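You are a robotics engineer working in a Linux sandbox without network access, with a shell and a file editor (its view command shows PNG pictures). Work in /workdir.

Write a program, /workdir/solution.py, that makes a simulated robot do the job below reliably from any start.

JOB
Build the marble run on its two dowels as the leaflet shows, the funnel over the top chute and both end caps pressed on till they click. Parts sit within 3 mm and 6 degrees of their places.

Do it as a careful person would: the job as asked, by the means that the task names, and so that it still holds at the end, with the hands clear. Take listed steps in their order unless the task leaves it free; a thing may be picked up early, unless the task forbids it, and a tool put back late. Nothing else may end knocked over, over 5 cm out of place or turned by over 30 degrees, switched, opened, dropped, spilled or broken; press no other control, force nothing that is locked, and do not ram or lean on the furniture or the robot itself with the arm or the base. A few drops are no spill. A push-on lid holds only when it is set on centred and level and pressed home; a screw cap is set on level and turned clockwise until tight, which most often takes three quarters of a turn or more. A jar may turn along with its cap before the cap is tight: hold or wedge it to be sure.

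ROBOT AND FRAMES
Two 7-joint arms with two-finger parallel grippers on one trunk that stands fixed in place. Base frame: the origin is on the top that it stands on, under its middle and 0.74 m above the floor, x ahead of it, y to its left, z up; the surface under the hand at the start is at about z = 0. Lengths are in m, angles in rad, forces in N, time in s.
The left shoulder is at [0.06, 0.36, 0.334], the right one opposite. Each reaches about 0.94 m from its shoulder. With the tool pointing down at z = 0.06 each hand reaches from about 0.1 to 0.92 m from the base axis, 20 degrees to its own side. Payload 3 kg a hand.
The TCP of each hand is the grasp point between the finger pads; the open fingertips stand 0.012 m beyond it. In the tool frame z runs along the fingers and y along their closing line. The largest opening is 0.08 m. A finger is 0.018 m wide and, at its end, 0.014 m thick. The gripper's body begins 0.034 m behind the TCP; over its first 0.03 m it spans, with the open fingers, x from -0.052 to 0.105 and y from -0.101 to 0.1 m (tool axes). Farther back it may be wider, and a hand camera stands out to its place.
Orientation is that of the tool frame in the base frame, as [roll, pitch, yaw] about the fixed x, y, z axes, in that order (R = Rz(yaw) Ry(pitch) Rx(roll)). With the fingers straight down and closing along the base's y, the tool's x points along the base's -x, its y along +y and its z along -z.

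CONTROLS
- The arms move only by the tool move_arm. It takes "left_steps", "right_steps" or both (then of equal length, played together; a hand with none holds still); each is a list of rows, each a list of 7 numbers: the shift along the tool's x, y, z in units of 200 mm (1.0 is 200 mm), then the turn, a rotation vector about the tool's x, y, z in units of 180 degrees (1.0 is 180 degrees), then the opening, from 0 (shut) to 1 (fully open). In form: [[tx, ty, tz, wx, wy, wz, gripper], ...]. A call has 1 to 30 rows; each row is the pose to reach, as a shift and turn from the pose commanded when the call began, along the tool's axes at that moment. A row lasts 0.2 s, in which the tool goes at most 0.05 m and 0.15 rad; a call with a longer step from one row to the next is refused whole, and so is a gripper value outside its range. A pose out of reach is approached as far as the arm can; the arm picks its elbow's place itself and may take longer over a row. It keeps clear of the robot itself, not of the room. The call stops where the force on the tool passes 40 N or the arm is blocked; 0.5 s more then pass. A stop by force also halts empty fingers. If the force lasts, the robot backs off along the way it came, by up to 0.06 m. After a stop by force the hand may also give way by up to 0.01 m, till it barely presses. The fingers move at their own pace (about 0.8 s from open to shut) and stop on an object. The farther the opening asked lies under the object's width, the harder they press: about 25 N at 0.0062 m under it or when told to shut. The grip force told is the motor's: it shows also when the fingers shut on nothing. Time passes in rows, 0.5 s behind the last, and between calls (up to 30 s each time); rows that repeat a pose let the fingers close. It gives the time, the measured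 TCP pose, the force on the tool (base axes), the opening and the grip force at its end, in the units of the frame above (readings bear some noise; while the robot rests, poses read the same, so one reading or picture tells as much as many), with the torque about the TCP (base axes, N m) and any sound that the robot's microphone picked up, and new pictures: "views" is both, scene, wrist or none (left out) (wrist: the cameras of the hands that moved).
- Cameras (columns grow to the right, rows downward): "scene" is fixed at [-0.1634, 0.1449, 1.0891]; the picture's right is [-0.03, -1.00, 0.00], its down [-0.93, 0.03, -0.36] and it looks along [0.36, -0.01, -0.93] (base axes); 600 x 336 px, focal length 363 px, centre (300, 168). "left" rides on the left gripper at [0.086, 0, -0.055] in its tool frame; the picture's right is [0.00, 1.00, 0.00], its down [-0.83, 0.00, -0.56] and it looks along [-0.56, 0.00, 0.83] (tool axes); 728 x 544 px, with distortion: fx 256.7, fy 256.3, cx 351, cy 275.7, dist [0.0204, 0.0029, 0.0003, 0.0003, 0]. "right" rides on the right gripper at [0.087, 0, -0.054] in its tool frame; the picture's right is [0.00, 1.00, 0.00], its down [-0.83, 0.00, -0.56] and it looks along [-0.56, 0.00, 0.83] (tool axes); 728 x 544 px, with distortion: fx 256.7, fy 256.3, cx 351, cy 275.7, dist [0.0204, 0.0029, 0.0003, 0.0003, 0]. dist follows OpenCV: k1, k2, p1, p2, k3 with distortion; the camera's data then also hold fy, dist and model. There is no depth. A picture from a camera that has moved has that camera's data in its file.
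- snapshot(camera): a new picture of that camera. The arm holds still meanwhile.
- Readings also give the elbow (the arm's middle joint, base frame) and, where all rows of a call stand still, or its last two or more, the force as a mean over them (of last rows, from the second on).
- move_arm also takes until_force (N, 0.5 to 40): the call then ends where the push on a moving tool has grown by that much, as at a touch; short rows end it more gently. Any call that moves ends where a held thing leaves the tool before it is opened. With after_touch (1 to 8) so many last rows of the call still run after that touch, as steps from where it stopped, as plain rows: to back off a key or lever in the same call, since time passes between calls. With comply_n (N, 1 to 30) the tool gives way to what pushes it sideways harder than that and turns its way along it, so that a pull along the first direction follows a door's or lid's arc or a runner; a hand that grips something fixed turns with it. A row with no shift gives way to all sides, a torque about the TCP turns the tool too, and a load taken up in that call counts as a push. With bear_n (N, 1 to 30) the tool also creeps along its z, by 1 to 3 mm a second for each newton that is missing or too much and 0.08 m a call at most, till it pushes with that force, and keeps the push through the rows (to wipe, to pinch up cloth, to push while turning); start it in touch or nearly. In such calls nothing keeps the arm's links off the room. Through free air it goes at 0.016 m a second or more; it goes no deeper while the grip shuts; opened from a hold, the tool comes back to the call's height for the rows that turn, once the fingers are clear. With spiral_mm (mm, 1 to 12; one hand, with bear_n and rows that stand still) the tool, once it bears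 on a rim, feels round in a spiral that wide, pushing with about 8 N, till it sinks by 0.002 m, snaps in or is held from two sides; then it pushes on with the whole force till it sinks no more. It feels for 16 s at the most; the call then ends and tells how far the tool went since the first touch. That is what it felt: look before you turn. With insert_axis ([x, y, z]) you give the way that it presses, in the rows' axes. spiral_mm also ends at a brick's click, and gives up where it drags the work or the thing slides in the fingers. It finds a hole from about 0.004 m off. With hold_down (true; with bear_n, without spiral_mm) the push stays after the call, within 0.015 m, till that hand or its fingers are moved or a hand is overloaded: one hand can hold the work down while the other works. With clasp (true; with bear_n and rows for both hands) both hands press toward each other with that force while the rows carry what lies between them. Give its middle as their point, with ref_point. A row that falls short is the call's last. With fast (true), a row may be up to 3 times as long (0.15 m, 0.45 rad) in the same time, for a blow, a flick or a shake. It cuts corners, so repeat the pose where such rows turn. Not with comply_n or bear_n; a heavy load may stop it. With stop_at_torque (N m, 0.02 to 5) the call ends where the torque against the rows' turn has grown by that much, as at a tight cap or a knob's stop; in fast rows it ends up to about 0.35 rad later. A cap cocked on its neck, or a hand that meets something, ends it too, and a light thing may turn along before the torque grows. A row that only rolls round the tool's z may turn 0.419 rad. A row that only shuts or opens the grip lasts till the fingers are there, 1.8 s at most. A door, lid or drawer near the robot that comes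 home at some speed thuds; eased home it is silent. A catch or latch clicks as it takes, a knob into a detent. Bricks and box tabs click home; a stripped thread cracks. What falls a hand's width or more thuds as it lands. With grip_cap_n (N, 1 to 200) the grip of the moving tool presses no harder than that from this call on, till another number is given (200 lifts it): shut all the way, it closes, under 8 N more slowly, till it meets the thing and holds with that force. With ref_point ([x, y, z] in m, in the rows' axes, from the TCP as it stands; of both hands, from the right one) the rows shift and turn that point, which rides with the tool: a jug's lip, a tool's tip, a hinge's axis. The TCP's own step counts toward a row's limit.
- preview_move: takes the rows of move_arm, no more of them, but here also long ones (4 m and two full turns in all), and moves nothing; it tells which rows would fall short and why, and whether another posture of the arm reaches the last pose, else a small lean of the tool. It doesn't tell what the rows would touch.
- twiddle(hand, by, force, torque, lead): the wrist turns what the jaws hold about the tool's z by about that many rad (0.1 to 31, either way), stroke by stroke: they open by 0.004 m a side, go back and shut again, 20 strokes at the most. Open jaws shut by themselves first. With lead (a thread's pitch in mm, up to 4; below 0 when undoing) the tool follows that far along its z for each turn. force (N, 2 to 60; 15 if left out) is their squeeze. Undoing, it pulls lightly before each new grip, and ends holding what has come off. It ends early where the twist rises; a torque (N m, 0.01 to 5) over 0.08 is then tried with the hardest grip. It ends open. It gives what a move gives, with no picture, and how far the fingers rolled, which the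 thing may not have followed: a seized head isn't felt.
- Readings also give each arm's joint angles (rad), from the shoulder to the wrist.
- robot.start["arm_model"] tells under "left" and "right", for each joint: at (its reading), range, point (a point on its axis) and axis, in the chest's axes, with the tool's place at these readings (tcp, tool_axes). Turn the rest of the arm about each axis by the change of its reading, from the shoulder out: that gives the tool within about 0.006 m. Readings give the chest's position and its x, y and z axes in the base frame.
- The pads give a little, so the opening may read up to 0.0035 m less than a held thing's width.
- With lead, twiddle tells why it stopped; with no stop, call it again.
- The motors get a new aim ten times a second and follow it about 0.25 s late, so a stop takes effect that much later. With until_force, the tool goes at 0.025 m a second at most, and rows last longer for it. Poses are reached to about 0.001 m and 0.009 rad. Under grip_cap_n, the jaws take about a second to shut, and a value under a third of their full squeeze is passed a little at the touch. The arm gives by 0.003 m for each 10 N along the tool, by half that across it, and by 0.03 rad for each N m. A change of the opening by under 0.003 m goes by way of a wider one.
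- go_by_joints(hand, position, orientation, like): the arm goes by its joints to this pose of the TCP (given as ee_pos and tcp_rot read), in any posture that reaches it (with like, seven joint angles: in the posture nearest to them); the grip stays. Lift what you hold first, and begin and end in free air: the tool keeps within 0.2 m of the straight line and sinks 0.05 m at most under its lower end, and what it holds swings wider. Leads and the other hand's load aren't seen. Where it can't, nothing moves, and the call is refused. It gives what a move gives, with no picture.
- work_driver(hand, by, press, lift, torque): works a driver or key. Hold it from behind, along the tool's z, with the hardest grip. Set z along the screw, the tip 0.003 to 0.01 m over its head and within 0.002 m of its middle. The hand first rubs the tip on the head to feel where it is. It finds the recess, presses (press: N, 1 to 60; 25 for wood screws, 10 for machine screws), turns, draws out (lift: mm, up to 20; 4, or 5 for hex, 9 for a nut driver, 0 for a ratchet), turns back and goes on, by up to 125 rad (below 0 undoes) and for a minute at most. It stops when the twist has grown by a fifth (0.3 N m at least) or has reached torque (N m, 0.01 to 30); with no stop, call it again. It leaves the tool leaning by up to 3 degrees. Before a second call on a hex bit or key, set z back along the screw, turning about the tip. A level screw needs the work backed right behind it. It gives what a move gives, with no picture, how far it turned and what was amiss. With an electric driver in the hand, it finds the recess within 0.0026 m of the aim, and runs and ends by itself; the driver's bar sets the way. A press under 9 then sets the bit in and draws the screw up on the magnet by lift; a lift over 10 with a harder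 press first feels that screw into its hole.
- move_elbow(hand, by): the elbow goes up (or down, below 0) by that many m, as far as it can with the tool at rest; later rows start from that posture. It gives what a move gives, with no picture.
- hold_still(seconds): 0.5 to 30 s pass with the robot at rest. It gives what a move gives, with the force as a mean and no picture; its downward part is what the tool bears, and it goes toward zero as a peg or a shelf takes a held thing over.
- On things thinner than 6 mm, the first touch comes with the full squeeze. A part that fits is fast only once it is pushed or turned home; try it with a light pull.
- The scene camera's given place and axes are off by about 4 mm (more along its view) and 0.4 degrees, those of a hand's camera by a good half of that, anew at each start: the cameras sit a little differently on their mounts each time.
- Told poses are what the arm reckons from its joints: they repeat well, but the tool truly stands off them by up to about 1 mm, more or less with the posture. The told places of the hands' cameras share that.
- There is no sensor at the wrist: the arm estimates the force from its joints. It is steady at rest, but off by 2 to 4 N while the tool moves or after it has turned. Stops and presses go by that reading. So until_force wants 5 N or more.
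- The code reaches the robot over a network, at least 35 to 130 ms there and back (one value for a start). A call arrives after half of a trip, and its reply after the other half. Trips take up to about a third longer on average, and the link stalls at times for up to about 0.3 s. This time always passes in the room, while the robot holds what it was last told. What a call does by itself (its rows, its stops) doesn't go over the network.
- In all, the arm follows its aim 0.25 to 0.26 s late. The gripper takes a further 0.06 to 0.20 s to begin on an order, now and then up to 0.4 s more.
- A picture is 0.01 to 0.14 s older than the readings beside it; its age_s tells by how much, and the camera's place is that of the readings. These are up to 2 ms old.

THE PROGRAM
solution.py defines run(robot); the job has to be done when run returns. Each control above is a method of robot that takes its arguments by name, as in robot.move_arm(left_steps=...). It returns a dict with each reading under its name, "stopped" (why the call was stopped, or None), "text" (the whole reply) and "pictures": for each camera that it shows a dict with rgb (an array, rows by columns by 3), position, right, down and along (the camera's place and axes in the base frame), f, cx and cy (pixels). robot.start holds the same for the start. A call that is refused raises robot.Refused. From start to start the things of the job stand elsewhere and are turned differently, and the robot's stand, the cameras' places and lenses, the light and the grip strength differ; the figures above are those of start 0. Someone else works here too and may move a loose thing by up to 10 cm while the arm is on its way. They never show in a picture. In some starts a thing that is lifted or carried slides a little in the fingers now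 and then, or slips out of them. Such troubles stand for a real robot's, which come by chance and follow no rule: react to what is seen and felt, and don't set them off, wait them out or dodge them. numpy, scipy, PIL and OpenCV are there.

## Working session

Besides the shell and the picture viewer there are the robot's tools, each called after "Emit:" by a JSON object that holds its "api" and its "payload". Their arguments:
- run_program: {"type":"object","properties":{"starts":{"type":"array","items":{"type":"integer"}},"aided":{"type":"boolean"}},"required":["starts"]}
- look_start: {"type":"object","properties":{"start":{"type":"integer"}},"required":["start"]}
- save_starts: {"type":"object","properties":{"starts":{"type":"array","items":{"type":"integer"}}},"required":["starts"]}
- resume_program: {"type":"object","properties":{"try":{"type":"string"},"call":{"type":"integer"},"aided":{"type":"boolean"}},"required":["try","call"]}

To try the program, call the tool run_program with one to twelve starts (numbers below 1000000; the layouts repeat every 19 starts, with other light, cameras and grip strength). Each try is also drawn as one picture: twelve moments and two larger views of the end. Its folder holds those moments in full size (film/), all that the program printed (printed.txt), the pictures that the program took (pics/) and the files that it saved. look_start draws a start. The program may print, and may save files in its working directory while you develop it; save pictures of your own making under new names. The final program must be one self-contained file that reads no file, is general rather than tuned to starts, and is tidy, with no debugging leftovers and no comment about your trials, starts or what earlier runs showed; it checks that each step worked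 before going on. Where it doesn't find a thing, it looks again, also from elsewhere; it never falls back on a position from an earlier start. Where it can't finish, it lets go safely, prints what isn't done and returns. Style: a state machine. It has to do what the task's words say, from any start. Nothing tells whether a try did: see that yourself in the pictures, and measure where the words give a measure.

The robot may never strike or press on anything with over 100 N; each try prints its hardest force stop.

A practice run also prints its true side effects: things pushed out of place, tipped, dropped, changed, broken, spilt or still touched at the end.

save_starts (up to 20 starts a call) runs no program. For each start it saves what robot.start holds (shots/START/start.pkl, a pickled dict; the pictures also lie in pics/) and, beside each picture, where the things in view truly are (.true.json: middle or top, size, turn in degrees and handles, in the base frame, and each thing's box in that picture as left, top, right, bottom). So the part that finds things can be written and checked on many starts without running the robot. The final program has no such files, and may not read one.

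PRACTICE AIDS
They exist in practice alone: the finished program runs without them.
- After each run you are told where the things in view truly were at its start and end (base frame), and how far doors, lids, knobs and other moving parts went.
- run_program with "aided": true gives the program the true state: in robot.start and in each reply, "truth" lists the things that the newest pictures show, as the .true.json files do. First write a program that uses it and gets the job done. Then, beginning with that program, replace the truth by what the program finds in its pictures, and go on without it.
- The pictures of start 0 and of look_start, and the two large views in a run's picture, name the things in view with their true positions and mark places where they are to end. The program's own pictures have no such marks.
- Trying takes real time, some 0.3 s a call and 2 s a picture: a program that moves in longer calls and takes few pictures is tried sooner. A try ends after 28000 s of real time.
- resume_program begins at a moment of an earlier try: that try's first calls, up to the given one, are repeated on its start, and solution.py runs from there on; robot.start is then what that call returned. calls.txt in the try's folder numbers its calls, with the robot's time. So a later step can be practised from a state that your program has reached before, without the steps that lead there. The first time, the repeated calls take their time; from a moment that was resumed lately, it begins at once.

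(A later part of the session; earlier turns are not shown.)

```bash
cd /workdir/dev; ls; wc -l src/*; cat build.sh; cat src/10_base.py src/20_arm.py
```

```text
all_layouts.txt
ba.py
build.sh
cache
dv.py
exp.sh
exp_cap.py
exp_room.py
exp_survey.py
fix005.npy
g0.py
g1.py
g2.py
g3.py
g4.py
g5.py
layouts.pkl
lg.py
mini.py
mk_inhand.py
mounts.pkl
notes.py
pr.sh
rec.py
seg.sh
src
src_v1
src_v2
st.py
t1.py
t10.py
t11.py
t12.py
t13.py
t14.py
t15.py
t16.py
t17.py
t18.py
t19.py
t2.py
t20.py
t21.py
t22.py
t3.py
t4.py
t5.py
t6.py
t7.py
t8.py
t9.py
tr.sh
two.sh
vw.py
x.py
   86 src/10_base.py
  259 src/20_arm.py
  159 src/30_shapes.py
  211 src/40_views.py
   50 src/50_calibrate.py
  210 src/60_find.py
  115 src/70_room.py
  231 src/80_plan.py
  393 src/90_machine.py
 1714 total
#!/bin/sh
cd /workdir/dev; cat src/*.py notes.py rec.py > ../solution.py; python -m py_compile ../solution.py && echo built
import copy
import itertools
from collections import Counter
from dataclasses import dataclass
from functools import cache, cached_property

import cv2
import numpy as np
from scipy import ndimage
from scipy.optimize import least_squares
from scipy.spatial import cKDTree
from scipy.spatial.distance import cdist
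from scipy.spatial.transform import Rotation

MM = 0.001
DEG = np.pi / 180
X, Y, Z = np.eye(3)


# ------------------------------------------------------------------ geometry

def turn(rotvec):
    return Rotation.from_rotvec(rotvec).as_matrix()


def rotvec(rotation):
    return Rotation.from_matrix(rotation).as_rotvec()


def norm(v):
    return np.sqrt(np.sum(np.square(v), axis=-1))


def unit(v):
    return v / (norm(v)[..., None] + 1e-12)


def wrap(angle):
    return (angle + np.pi) % (2 * np.pi) - np.pi


def pose(position=(0, 0, 0), rotation=np.eye(3)):
    """A 4 x 4 rigid transform."""
    T = np.eye(4)
    T[:3, :3], T[:3, 3] = rotation, position
    return T


def inverse(T):
    return np.linalg.inv(T)


def apply(T, points):
    return np.asarray(points) @ T[:3, :3].T + T[:3, 3]


def shifted(T, shift):
    return pose(T[:3, 3] + shift, T[:3, :3])


def nudged(T, twist):
    """A pose shifted and turned along its own axes."""
    return T @ pose(twist[:3], turn(twist[3:]))


def at_height(T, z):
    return shifted(T, (z - T[2, 3]) * Z)


def lowest(T, points):
    """The height of the lowest of some points at a pose, or at each of a stack of poses."""
    return (T[..., 2, :3] @ points.T).min(-1) + T[..., 2, 3]


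def raising(up):
    """The least turn that makes a direction point up."""
    return turn(np.arccos(unit(up)[2]) * unit(np.cross(up, Z) + 1e-6 * Y))


def tool_down(yaw, pitch=0.0):
    """Fingers down, camera on the side `yaw`; a pitch below 0 raises the camera."""
    return turn(yaw * Z) @ turn(np.pi * X) @ turn(-pitch * Y)


def heading(v):
    return np.arctan2(v[..., 1], v[..., 0])
# ------------------------------------------------------------------ the arms

FULL_OPENING = 0.08
TRAVEL_Z = 0.34          # TCP height at which hand and load clear everything on the table
AISLE = (0.36, 0.46)     # range of x in which a hand at that height may turn freely
LINK_RADIUS = 0.056
TOUCH = 6                # N


def box_skin(low, high, step=6):
    """Points on the faces of a box given in mm."""
    ticks = [np.linspace(a, b, int(np.ceil((b - a) / step)) + 1) for a, b in zip(low, high)]
    points = np.stack(np.meshgrid(*ticks), -1).reshape(-1, 3)
    return points[((points == low) | (points == high)).any(1)] * MM


def hand_skin():
    """Points on the palm, the wrist and the camera, in the tool frame."""
    palm = box_skin((-20, -103, -104), (20, 103, -34), 7)
    palm[:, 0] *= 1 + np.clip(-9.5 * (palm[:, 2] + 34 * MM), 0, 0.6 - 3.5 * np.abs(palm[:, 1]))
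    wrist = np.array([(45 * np.cos(a), 45 * np.sin(a), z) for a in np.arange(36) * 10 * DEG
                      for z in (-104, -115, -130, -150, -175, -200, -230, -260, -290)]) * MM
    camera = box_skin((-13, -13, -13), (13, 13, 13)) @ turn(34 * DEG * Y) + np.array([92.5, 0, -65]) * MM
    stalk = box_skin((0, -5, -5), (65, 5, 5)) @ turn(21 * DEG * Y) + np.array([25, 0, -95]) * MM
    return np.vstack([palm, wrist, camera, stalk, box_skin((-54, -16, -81), (-30, 16, -44)),
                      box_skin((-33, -89, -136), (33, 89, -102), 12)])


HAND = hand_skin()
FINGER = box_skin((-9.5, 0, -34), (9.5, 14, 12), 4)
FINGER[:, 1] *= np.interp(FINGER[:, 2] / MM, (-34, -5), (1.9, 1))


@cache
def fingers(opening):
    return np.vstack([(FINGER + opening / 2 * Y) * [1, side, 1] for side in (1, -1)])


class Trouble(Exception):
    """A step did not go as expected."""


class Chain:
    """Kinematics and shape of one arm; the methods work on stacks of postures."""

    def __init__(self, start, side):
        model = start["arm_model"][side]
        chest = pose(start["chest position"], np.transpose(start["chest axes"]))
        self.at = np.array(model["at"])
        self.low, self.high = np.transpose(model["range"])
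        self.points = apply(chest, model["point"])
        self.axes = unit(np.array(model["axis"]) @ chest[:3, :3].T)
        self.tool = chest @ pose(model["tcp"], turn(rotvec(np.transpose(model["tool_axes"]))))
        self.shoulder = self.points[0]
        self.sense = np.sign(self.axes[0, 2])       # the two arms mirror each other

    def forward(self, q):
        """Tool poses, and each joint's point and axis."""
        R, t = np.tile(np.eye(3), (len(q), 1, 1)), np.zeros((len(q), 3))
        points, axes = [], []
        for i, (point, axis) in enumerate(zip(self.points, self.axes)):
            points.append(R @ point + t)
            axes.append(R @ axis)
            R = R @ turn((q[:, i] - self.at[i])[:, None] * axis)
            t = points[-1] - R @ point
        T = np.tile(np.eye(4), (len(q), 1, 1))
        T[:, :3, :3], T[:, :3, 3] = R, t
        return T @ self.tool, np.stack(points, 1), np.stack(axes, 1)

    def twist(self, T):
        """About how far the last joint is turned at tool poses, taken within its range where that can be."""
        wrist = T[..., :3, 3] - 0.21 * T[..., :3, 2]
        to_elbow = unit((self.shoulder - wrist) * [1, 1, 0]) + 0.35 * Z
        middle = (self.low[6] + self.high[6]) / 2
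        return wrap(-self.sense * heading(np.einsum("...ij,...i->...j", T[..., :3, :3], to_elbow)) - middle) + middle

    def solve(self, T, q=None):
        """Postures for tool poses with the elbow as upright as it can be, and which of the poses are in reach."""
        rounds = 18 if q is None else 10
        if q is None:
            out = T[:, :2, 3] - self.shoulder[:2]
            q = np.tile([0, 0, 0, 2.3, 0, 1.0, 0], (len(T), 1))
            q[:, 0], q[:, 1], q[:, 6] = self.sense * heading(out), 2 * (norm(out) - 0.45), self.twist(T)
        low, high = self.low + 0.03, self.high - 0.03
        low[3] = 0.7
        q = np.clip(q, low, high)
        for left in range(rounds, 0, -1):
            now, points, axes = self.forward(q)
            error = np.hstack([T[:, :3, 3] - now[:, :3, 3],
                               0.3 * rotvec(T[:, :3, :3] @ now[:, :3, :3].transpose(0, 2, 1))])
            J = np.concatenate([np.cross(axes, now[:, None, :3, 3] - points), 0.3 * axes], 2)
            free = np.ones_like(q)
            for _ in range(2):
                wish = -0.5 * (left > 5) * q * free * [0, 0, 1, 0, 0, 0, 0]
                Jf = J * free[..., None]
                rest = error - np.einsum("nij,ni->nj", Jf, wish)
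                gain = np.linalg.solve(Jf.transpose(0, 2, 1) @ Jf + 1e-4 * np.eye(6), rest[..., None])
                step = wish + (Jf @ gain)[..., 0]
                free = free * ~((q >= high) & (step > 0) | (q <= low) & (step < 0))
            q = np.clip(q + step / np.maximum(1, np.abs(step).max(1, keepdims=True) / 0.4), low, high)
        return q, norm(error) < 0.3 * MM

    def links(self, q):
        """Middles of the balls that wrap the links, from the shoulder to the wrist."""
        _, joints, axes = self.forward(q)
        shoulder, upper, elbow, wrist = (joints[:, i] for i in (1, 2, 3, 5))
        inward, back = self.sense * axes[:, 5], -self.sense * axes[:, 4]
        return np.stack([shoulder + s * axes[:, 1] for s in (-0.075, -0.035, 0, 0.035, 0.075)]
                        + [shoulder + s * (upper - shoulder) for s in (0.25, 0.5, 0.75)]
                        + [elbow + s * axes[:, 3] for s in (-0.06, 0, 0.06)]
                        + [wrist + b * back + s * inward for b, s in
                           ((0.33, 0), (0.27, 0), (0.21, 0.01), (0.14, 0.04), (0.07, 0.06), (0, 0.075), (0, 0.04), (0, 0))]
                        + [(wrist + joints[:, 6]) / 2], 1)


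class Arm:
    """Moves one arm to poses in the base frame and takes its camera's pictures."""

    def __init__(self, robot, side):
        self.robot, self.side = robot, side
        self.chain = Chain(robot.start, side)
        self.reply = robot.start
        self.aim = self.pose
        self.opening = FULL_OPENING
        self.mount = np.eye(4)      # the camera's true pose in its told frame
        self.parked = False
        self.refused = []           # tool poses that it has failed to reach
        self.sounds = ""            # what has been heard while it moved

    @property
    def pose(self):
        rotation = Rotation.from_euler("xyz", self.reply[self.side + "_tcp_rot"])
        return pose(self.reply[self.side + "_ee_pos"], rotation.as_matrix())

    @property
    def joints(self):
        return np.array(self.reply[self.side + "_joint angles"])

    @property
    def width(self):
        return self.reply[self.side + "_gripper_width"]

    @property
    def force(self):
        return np.array(self.reply[self.side + "_force"])

    @property
    def holding(self):
        return self.opening == 0 and self.width > 3 * MM and self.reply[self.side + "_gripper_force"] > 5

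    def rows(self, path):
        return {self.side + "_steps": [np.r_[T[:3, 3] / 0.2, rotvec(T[:3, :3]) / np.pi, self.opening / FULL_OPENING].tolist()
                                       for T in inverse(self.aim) @ np.array(path)]}

    def can_follow(self, path):
        return "every row is in reach" in self.robot.preview_move(**self.rows(path))["text"]

    def follow(self, path, views="none", **options):
        """Play poses as rows. Tells whether a touch that was asked for ended them early."""
        path = list(path)
        while path:
            batch, path = path[:30], path[30:]
            self.reply = self.robot.move_arm(**self.rows(batch), views="none" if path else views, **options)
            self.sounds += self.reply.get("heard") or ""
            stopped, short = self.reply["stopped"], "out of reach" in self.reply["text"]
            if stopped and "as much as was asked" in stopped:
                line = unit(batch[-1][:3, 3] - self.aim[:3, 3])
                self.aim = shifted(self.aim, line * (line @ (self.pose - self.aim)[:3, 3]))
                return True
            self.aim = self.pose if stopped or short or "bear_n" in options else batch[-1]
            if stopped or short:
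                raise Trouble(stopped or f"the {self.side} hand fell short of its pose")
        return False

    def line(self, goal, step=0.04, start=None):
        """Poses along the straight way to a goal."""
        start = self.aim if start is None else start
        shift, swing = goal[:3, 3] - start[:3, 3], rotvec(goal[:3, :3] @ start[:3, :3].T)
        count = int(max(norm(shift) / step, norm(swing) / 0.13)) + 1
        return [pose(start[:3, 3] + s * shift, turn(s * swing) @ start[:3, :3])
                for s in np.arange(1, count + 1) / count]

    def sweep(self, stops):
        """Poses along straight legs on which the wrist stays within its range."""
        states = []
        for T in [self.aim, *stops]:
            place, twist = T[:3, 3], self.chain.twist(T)
            states.append(np.r_[place, twist, rotvec(self.upright(place, twist)[:3, :3].T @ T[:3, :3])])
        path = [self.aim]
        for a, b in zip(states, states[1:]):
            for *place, twist, x, y, z in np.linspace(a, b, int(max(norm((b - a)[:3]) / 0.04,
                                                                    norm((b - a)[3:]) / 0.13)) + 2)[1:]:
                step = self.upright(place, twist) @ pose(rotation=turn([x, y, z]))
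                path += self.line(step, 0.045, path[-1]) if np.abs(step - path[-1]).max() > 1e-6 else []
        return path[1:]

    def upright(self, place, twist):
        twist = np.clip(twist, self.chain.low[6] + 0.1, self.chain.high[6] - 0.1)
        return pose(place, tool_down(heading(place - self.chain.shoulder) - self.chain.sense * twist + np.pi))

    def in_aisle(self, T):
        y = np.clip(T[1, 3], self.chain.shoulder[1] - 0.62, self.chain.shoulder[1] + 0.62)
        return self.upright(np.array([np.clip(T[0, 3], *AISLE), y, TRAVEL_Z]), self.chain.twist(T))

    def way_to_park(self):
        """Stops that lead from in front of the shoulder round its outer side."""
        return [at_height(self.upright(self.chain.shoulder + turn(-self.chain.sense * bearing * DEG * Z) @ X * out, 0),
                          TRAVEL_Z) for bearing, out in ((0, 0.37), (35, 0.37), (70, 0.37), (105, 0.38), (140, 0.47))]

    def way_to(self, goal):
        """Poses that lead up, along the aisle and down to a goal."""
        out = self.way_to_park()[::-1] if self.parked else [at_height(self.aim, TRAVEL_Z), self.in_aisle(self.aim)]
        self.parked = False
        over = at_height(goal, max(TRAVEL_Z, goal[2, 3]))
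        return self.sweep([*out, self.in_aisle(goal), over]) + [over] + self.line(goal, 0.025, over)

    def move(self, goal, step=0.04, rest=0, **options):
        return self.follow(self.line(goal, step) + [goal] * rest, **options)

    def lower(self, goal, step):
        """Go gently down to a goal. Tells how far above it the tool has come to rest."""
        for _ in range(2):      # a first touch may be the force reading's noise
            if not self.move(goal, step, rest=2, until_force=TOUCH):
                break
        return (self.pose - goal)[2, 3]

    def grip(self, opening):
        self.opening = min(opening, FULL_OPENING)
        self.follow([self.aim] * 3)

    def look(self, path=()):
        """Follow a path, let the arm settle and take a picture."""
        path = list(path) or [self.aim]
        self.follow(path + path[-1:] * 4, views="wrist")
        picture = self.reply["pictures"].get(self.side) \
            or self.robot.snapshot(camera=self.side)["pictures"][self.side]
        return View(picture, self)

    def straighten(self):
        """With the empty tool in free air, swing the elbow back upright if it has strayed."""
        joints = self.chain.solve(self.aim[None])[0][0]
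        if np.abs(self.joints - joints).max() < 0.25:
            return
        angles = Rotation.from_matrix(self.aim[:3, :3]).as_euler("xyz")
        try:
            self.reply = self.robot.go_by_joints(hand=self.side, position=self.aim[:3, 3].tolist(),
                                                 orientation=angles.tolist(), like=joints.tolist())
        except self.robot.Refused:
            return
        if self.reply["stopped"]:
            self.aim = self.pose
            raise Trouble(self.reply["stopped"])

    def park(self):
        """Swing out behind the shoulder, clear of the other arm's work."""
        if not self.parked:
            self.follow(self.sweep([at_height(self.aim, TRAVEL_Z), self.in_aisle(self.aim), *self.way_to_park()]))
            self.parked = True
            self.straighten()
```

```bash
cd /workdir/dev; cat src/90_machine.py
```

```text
# ------------------------------------------------------------------ the state machine

# From where each hand looks over the table: x, y (m), yaw and pitch (degrees).
LOOKOUTS = {"right": [(0.48, 0.06, 190, -15), (0.29, 0.10, 200, -25), (0.22, -0.05, 180, -20), (0.44, -0.06, 290, -10),
                      (0.31, -0.18, 250, -25), (0.44, -0.18, 170, -25), (0.50, -0.38, 180, -12), (0.37, -0.38, 150, -25)],
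            "left": [(0.30, 0.66, 200, -25), (0.46, 0.63, 180, -20), (0.36, 0.50, 180, -28), (0.49, 0.40, 170, -15),
                     (0.47, 0.20, 120, -10), (0.37, 0.28, 70, -5), (0.29, 0.16, 180, -25)]}
HOVER = 22              # mm over its entry at which a part is sized up
RETRY_SHIFTS = np.array([(0, 0, 0), (0, 0, 0), (1.5, 0, 0), (-1.5, 0, 0), (0, 1.5, 0), (0, -1.5, 0)]) * MM
DETOUR, AWKWARD, HOPELESS = 4, 12, 40       # costs of plans
PATIENCE = 4            # troubles borne in one step


class Builder:
    """Each state is a method that returns the next state."""

    def __init__(self, robot):
        self.robot = robot
        self.arms = [Arm(robot, "left"), Arm(robot, "right")]
        self.arm = self.base = self.clutter = self.plan = self.held = None
        self.loose, self.doubted = [], []
        self.final = self.offered = False
        self.done = self.surveys = self.setbacks = self.misses = 0

    @property
    def step(self):
        return LEAFLET[self.done]

    @property
    def stack(self):
        return built(self.base, self.done)

    def other(self, arm):
        return self.arms[arm is self.arms[0]]

    def relief(self, arm, without, done, loose):
        parts = [self.base, *built(self.base, done), *loose]
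        return Relief(np.vstack([self.clutter, robot_points(tuple(self.arms), arm and self.other(arm)),
                                 *(part.skin for part in parts if part is not without)]), self.base)

    def begin(self):
        for self.arm in self.arms:       # back from under the window sill
            self.arm.move(shifted(self.arm.aim, min(0.5 - self.arm.aim[0, 3], 0) * X))
        return self.survey

    def engage(self, arm):
        """Make one arm the working one and get the other out of its way."""
        self.arm = self.other(arm)
        self.arm.park()
        self.arm = arm

    def survey(self):
        views, shift = [], turn(2.4 * self.surveys * Z) @ X * [0.015, 0.04, 0] * (self.surveys > 0)
        self.surveys += 1
        for arm in sorted(self.arms, key=lambda arm: arm.parked):
            self.engage(arm)
            arm.opening = FULL_OPENING
            spots = [pose(shift + [x, y, TRAVEL_Z], tool_down(yaw * DEG, pitch * DEG))
                     for x, y, yaw, pitch in LOOKOUTS[arm.side]]
            own = []
            for spot in spots:
                own.append(arm.look(arm.sweep([spot]) if own else arm.way_to(spot)))
                arm.straighten()
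            if self.base is None:
                calibrate(arm, own)
            views += own
        return self.take_stock(views)

    def take_stock(self, views):
        bases = [rated(guess, best_views(guess, views, 8), loose_leeway(guess), built(guess, self.done))
                 for guess in guess_base(views) + [self.base] * bool(self.base)]
        for part in bases: note("found", part)  # dev
        base = max(bases, key=lambda base: base.score, default=Part(BASE, None))
        if base.score < FAIR:
            raise Trouble("the base is not to be seen")
        self.base, self.loose = base, []
        if self.surveys == 1: self.done = max([0] + [n + 1 for n in range(11) if self.seated(n, views).score > 0.42])  # dev
        placed = self.offered and self.seated(self.done, views).score > FAIR
        note("seated", self.seated(self.done, views))  # dev
        stack = built(base, self.done + placed)
        for shape, count in Counter(step.shape for step in LEAFLET[len(stack):]).items():
            self.loose += find(shape, count, views, stack, self.doubted)
        kit = [base, *stack, *self.loose]
        self.clutter = np.vstack([apart_from(map_clutter([view.without(kit) for view in views]), kit), *map_leaflets(views)])
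        for part in self.loose: note("found", part)  # dev
        return self.advance if placed else self.choose

    def seated(self, number, views):
        """One step's part as the views show it at its place."""
        *below, part = built(self.base, number + 1)
        spread = leeway((0.7, 0.7, 1.5), (0.3, 0.3, 4 * (part.shape is FUNNEL)))
        return rated(part, best_views(part, views, 8), spread, [self.base, *below, *self.stack[number + 1:]])

    def around(self, part):
        """What may hide a part."""
        return [other for other in [MAST_PLATE, self.base, *self.stack, *self.loose] if other is not part]

    def direct(self, part, done, loose):
        """The best plan that takes a part straight to its place at some step, among some loose parts."""
        return cheapest(best_plan(arm, part, self.relief(arm, part, done, loose), goals_on_base(self.base, LEAFLET[done]))
                        for arm in self.arms)

    def detour(self, part, loose):
        """The best plan that sets a part down in the open; its cost counts the way on from there."""
        def prospect(moved):
            more_upright = moved.pose[2, 2] > part.pose[2, 2] + 0.5
            return min(self.direct(moved, self.turns_of(part)[0], others).cost, HOPELESS if more_upright else np.inf)

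        others = [other for other in loose if other is not part]
        goals = goals_on_table(part.shape, self.relief(None, part, self.done, loose), prospect)
        return cheapest(best_plan(arm, part, self.relief(arm, part, self.done, loose), goals) for arm in self.arms)

    def turns_of(self, part):
        """The steps still to come that can use a part."""
        return [number for number, step in enumerate(LEAFLET) if number >= self.done and step.shape is part.shape]

    def outlook(self, first, wanted):
        """What it will cost to use the other parts of a kind if one of them is used now."""
        others = [part for part in self.loose if part not in wanted]
        return min(sum(min(self.direct(part, number, [*order[count:], *others]).cost, HOPELESS)
                       for count, (part, number) in enumerate(zip(order, self.turns_of(first)[1:])))
                   for order in itertools.permutations(part for part in wanted if part is not first))

    def fetch_early(self):
        """A plan that brings out a part which the growing run would shut in."""
        for part in self.loose:
            if part.shape is not CHUTE:
                later = self.direct(part, self.turns_of(part)[0], []).cost
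                plan = later > AWKWARD and self.detour(part, self.loose)
                if plan and plan.cost < later - DETOUR:
                    return plan

    def clear_way(self, wanted):
        """A plan that takes away a neighbour which is in the hand's way."""
        wish = cheapest(self.direct(part, self.done, []) or self.detour(part, []) for part in wanted)
        if wish:
            hand = apply(wish.pick, np.vstack([HAND, fingers(wish.grasp.opening)]))
            return cheapest(self.detour(part, self.loose) for part in self.loose if part is not wish.part
                            and Relief(part.skin, self.base).clearance(hand, sideways=True) < 6 * MM)

    def choose(self):
        wanted = [part for part in self.loose if part.shape is self.step.shape]
        if not wanted:
            raise Trouble(f"no {self.step.shape.name} is to be seen")
        direct = min((self.direct(part, self.done, self.loose) for part in wanted),
                     key=lambda plan: plan.cost + (0.9 * self.outlook(plan.part, wanted) if plan else 0))
        plan = self.step.shape is CHUTE and self.fetch_early()
        if not plan and direct.cost > AWKWARD:
            plan = cheapest(self.detour(part, self.loose) for part in ([direct.part] if direct else wanted))
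            plan = plan.cost < direct.cost - DETOUR and plan
        plan = plan or direct or self.clear_way(wanted)
        if not plan:
            raise Trouble(f"no way to take the {self.step.shape.name}")
        self.plan, self.final = plan, plan is direct
        note("STEP", self.done, "" if self.final else "DETOUR", self.plan)  # dev
        return self.approach

    def approach(self):
        plan, arm, part = self.plan, self.plan.arm, self.plan.part
        self.engage(arm)
        arm.opening = grip_opening(part.shape) + 20 * MM
        arm.follow(arm.way_to(at_height(plan.pick, TRAVEL_Z)))
        arm.straighten()
        if not arm.can_follow(arm.line(plan.pick, 0.025) + arm.line(arm.aim, 0.025, plan.pick)):
            arm.refused.append(plan.pick)
            raise Trouble(f"the {arm.side} arm can't get at the {part.shape.name} that way", self.choose)
        view = arm.look(arm.line(at_height(plan.pick, max(plan.pick[2, 3] + 0.05, 0.1))))
        seen = refound(Part(part.shape, plan.source), [view], loose_leeway(part, height=0.7), self.around(part))
        note("close", seen, (seen.middle - plan.part.middle) / MM)  # dev
        if seen.score < FAIR or norm(seen.middle - part.middle) > 7 * MM:
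            self.doubted.append(part)
            raise Trouble(f"the {part.shape.name} is not where it was seen")
        plan.pick[:2, 3] += (seen.middle - part.middle)[:2]
        part.pose = plan.source = seen.pose
        return self.grasp

    def grasp(self):
        plan, arm, shape = self.plan, self.arm, self.plan.part.shape
        arm.opening = grip_opening(shape)
        arm.move(shifted(plan.pick, 0.028 * Z), step=0.015, rest=3)
        if arm.lower(plan.pick, 0.004) > 4 * MM:
            arm.refused.append(plan.pick)
            raise Trouble(f"the fingers met something on their way round the {shape.name}")
        note("at pick", (arm.pose - plan.pick)[:3, 3] / MM, arm.width / MM)  # dev
        arm.grip(0)
        note("grip", arm.width / MM, arm.force)  # dev
        if abs(arm.width - grip_width(shape) + MM) > 3.5 * MM:
            arm.grip(max(arm.width + 5 * MM, grip_opening(shape)))
            raise Trouble(f"the fingers missed the {shape.name}")
        held = inverse(arm.pose) @ plan.part.pose
        self.held = shifted(held, -held[1, 3] * Y * (shape is not CHUTE))
        arm.move(shifted(arm.aim, 0.03 * Z), step=0.008)
        self.misses = 0
        return self.carry if self.final else self.set_down

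    def check_hold(self):
        if not self.arm.holding:
            raise Trouble(f"the {self.plan.part.shape.name} has slipped")

    def in_hand(self, view):
        """The held part as a picture shows it."""
        self.check_hold()
        shape = self.plan.part.shape
        expected = Part(shape, view.tool @ self.held)
        spread = leeway((4, 0.7, 4), (0.7, 6, 0 if shape.round else 0.7 if shape is CHUTE else 5))
        part = fit(expected, [view], spread * [1, 1, 1, 0.3, 0.02, 1])
        for scale in (1, 3):
            slid = fit(search(expected, [view], spread * [scale, 1, scale, 1, scale, 1]), [view], spread * [1, 1, 1, 1, 0.3, 1])
            note("   slid?", part.score, slid.score, rotvec((inverse(expected.pose) @ slid.pose)[:3, :3]) / DEG)  # dev
            part = slid if slid.score > part.score + 0.04 * (scale > 1 or shape.round) else part
        change = inverse(expected.pose) @ part.pose  # dev
        note("in hand", part, change[:3, 3] / MM, rotvec(change[:3, :3]) / DEG, self.arm.width / MM)  # dev
        if part.score < FAIR:
            raise Trouble(f"the {shape.name} sits awry in the fingers", self.put_aside)
        self.held = inverse(view.tool) @ part.pose
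        return part

    def retarget(self, goals):
        """Aim at the goal that suits the part as it now sits in the fingers. Tells whether there is one."""
        plan, arm = self.plan, self.arm
        (ends, costs, twists), = rate_goals(arm, plan.part.shape, [inverse(self.held)],
                                            self.relief(arm, plan.part, self.done), goals)
        costs += 0.3 * np.abs(twists - arm.chain.twist(arm.aim))
        if costs.min(initial=np.inf) == np.inf:
            return False
        plan.goal = ends[costs.argmin()]
        return True

    def put_aside(self):
        plan = self.plan
        if not self.retarget(goals_on_table(plan.part.shape, self.relief(self.arm, plan.part, self.done))):
            plan.goal = plan.source
        self.set_down()
        return self.survey

    def set_down(self):
        plan, arm = self.plan, self.arm
        down = plan.goal @ inverse(self.held)
        arm.follow(arm.way_to(shifted(down, 0.03 * Z)))
        self.check_hold()
        arm.lower(down, 0.003)
        self.let_go()
        view = arm.look(arm.line(shifted(arm.aim, 0.07 * Z), 0.015))
        part = Part(plan.part.shape, plan.goal)
        part = refound(part, [view], loose_leeway(part, height=0.7), self.around(plan.part))
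        note("set down", part)  # dev
        if part.score < FAIR:
            raise Trouble(f"the {part.shape.name} did not stay as it was set down")
        self.loose[self.loose.index(plan.part)] = part
        return self.choose

    def let_go(self):
        self.arm.grip(grip_opening(self.plan.part.shape))
        self.held = None

    def tool_at(self, height):
        """The tool's pose that has the held part over its place at a height."""
        place = shifted(self.base.pose @ self.step.at(height), RETRY_SHIFTS[self.misses])
        if self.step.shape.round:
            place = pose(place[:3, 3], self.plan.goal[:3, :3])
        return place @ inverse(self.held)

    def vantages(self, over):
        """Poses near the one over the part's place from which the camera sees the dowels."""
        if self.step.shape is CUP:
            return [over]
        back = -0.06 * unit(np.cross(over[:3, 1], -Z))
        groups = [[x * X for x in np.linspace(far, 0, 4)] for far in (-0.13, 0.11)] if self.step.shape is CHUTE \
            else [[0.03 * Z + share * back for share in (1, 0.5, -0.5, 0)], [0 * X]]
        relief, spots = self.relief(self.arm, self.plan.part, self.done), []
        for shifts in groups:
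            poses = np.array([shifted(over, shift) for shift in shifts])
            costs = np.minimum(pose_costs(self.arm, poses, 0, relief, -np.inf), 99)
            spots.append(poses[np.argmax(costs < min(costs[-1] + 3, 90))] if costs.min() < 90 else over)
        return spots

    def carry(self):
        plan, arm, step = self.plan, self.arm, self.step
        self.offered = True
        spots = self.vantages(self.tool_at(step.entries[0] + HOVER))
        views = [arm.look(arm.line(T) if count or self.misses else arm.way_to(T)) for count, T in enumerate(spots)]
        part = self.in_hand(views[-1])
        slide = inverse(plan.source) @ plan.pick @ self.held
        if (norm(slide[:3, 3]) > 5 * MM or norm(rotvec(slide[:3, :3])[:2]) > 4 * DEG) and not self.retarget(plan.goals):
            raise Trouble(f"the {step.shape.name} has slid too far in the fingers", self.put_aside)
        flat = Part(BASE, at_height(self.base.pose, 0))
        base = fit(flat, views, leeway((3, 3, 1), (0.3, 0.3, 1)), [part, *self.stack])
        note("base", base, (base.pose - self.base.pose)[:3, 3] / MM)  # dev
        if base.score < FAIR:
            raise Trouble("the base is not where it was", self.put_aside)
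        tip, level = step.at(step.entries[0])[:3, 3], turn(heading(base.pose[:3, 0]) * Z)
        self.base = Part(BASE, pose(apply(base.pose, tip) - level @ tip, level))
        note("level", self.base)  # dev
        return self.insert

    def insert(self):
        arm, step = self.arm, self.step
        arm.move(self.tool_at(step.entries[0] + HOVER), rest=1)
        arm.sounds = ""
        for entry in step.entries:
            depth = min(7, entry - step.seat + 1)
            arm.move(self.tool_at(entry + 10), step=0.012)
            arm.move(self.tool_at(entry + 4), step=0.006, rest=3)
            short = arm.lower(self.tool_at(entry - depth), 0.0015)
            note("entry", short / MM, (arm.pose - arm.aim)[:3, 3] / MM, arm.force)  # dev
            if step.shape is CHUTE:     # it would sooner turn in the fingers than push back
                tilt = self.in_hand(arm.look()).pose[2, 0]
                short += abs(tilt) * SPAN / 2
            if short > 0.55 * depth * MM:
                raise Trouble(f"the {step.shape.name} did not go on")
        short = arm.lower(self.tool_at(step.release), 0.005)
        note("down", short / MM, (arm.pose - self.tool_at(step.release))[:3, 3] / MM, arm.force)  # dev
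        if short > 4 * MM:
            raise Trouble(f"the {step.shape.name} stuck on its way down")
        self.let_go()
        return self.verify

    def verify(self):
        arm, views = self.arm, []
        for spot in (shifted(arm.aim, 0.04 * Z), arm.in_aisle(arm.aim)):
            views.append(arm.look(arm.way_to(spot) if views else arm.line(spot)))
            note("verify", self.seated(self.done, views[-1:]))  # dev
            if self.seated(self.done, views[-1:]).score > FAIR:
                return self.advance
        raise Trouble(f"the {self.step.shape.name} is not to be seen at its place")

    @property
    def clicked(self):
        return self.arm.sounds.rfind("snap") > self.arm.sounds.rfind("pop")

    def advance(self):
        if self.step.shape is CAP and not self.clicked:
            return self.press
        self.loose = [part for part in self.loose if part is not self.plan.part]
        self.done += 1
        self.setbacks, self.offered, self.arm.sounds = 0, False, ""
        return self.choose if self.done < len(LEAFLET) else self.finish

    def press(self):
        """Push the cap home with the shut fingertips, which can't pull it off again."""
        arm = self.plan.arm
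        self.engage(arm)
        home = apply(self.base.pose @ self.step.at(self.step.seat), (CAP.high[2] + FINGER[:, 2].max()) * Z)
        over = arm.upright(home + 0.03 * Z, arm.chain.twist(self.plan.goal @ inverse(self.plan.source) @ self.plan.pick))
        arm.opening = 0
        arm.follow(arm.way_to(over))
        for depth in range(-6, 24, 2):
            arm.move(pose(home - depth * MM * Z, over[:3, :3]), step=0.006 if depth < -4 else 0.001, rest=2)
            note("press", depth, (arm.pose[:3, 3] - home) / MM, arm.force)  # dev
            if self.clicked or arm.force[2] > 30:
                break
        arm.move(over, step=0.005)
        arm.grip(grip_opening(CAP))
        if not self.clicked:
            raise Trouble("the end cap did not click")
        return self.advance

    def recover(self):
        """Get clear after a trouble; then try again with what is held, or look round."""
        arm = self.arm
        if arm.holding and self.held is None:
            self.let_go()
        arm.grip(arm.opening)       # shut fingers close on nothing if the part is gone
        if not arm.holding:
            self.held = None
            arm.move(at_height(arm.aim, TRAVEL_Z), step=0.02)
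            return self.survey
        if not self.final or self.misses + 1 == len(RETRY_SHIFTS):
            return self.put_aside
        self.misses += 1
        arm.move(at_height(arm.aim, TRAVEL_Z), step=0.01)
        return self.carry

    def finish(self):
        self.arm.park()
        print("The marble run is built.")

    def give_up(self):
        print("Not done:", ", ".join(step.shape.name for step in LEAFLET[self.done:]))


def run(robot):
    builder = Builder(robot)
    state = builder.begin
    while state:
        try:
            state = state()
        except (Trouble, robot.Refused) as trouble:
            print("Trouble:", trouble.args[0])
            builder.setbacks += 1
            state = builder.give_up if builder.setbacks > PATIENCE else (*trouble.args[1:], builder.recover)[0]
```

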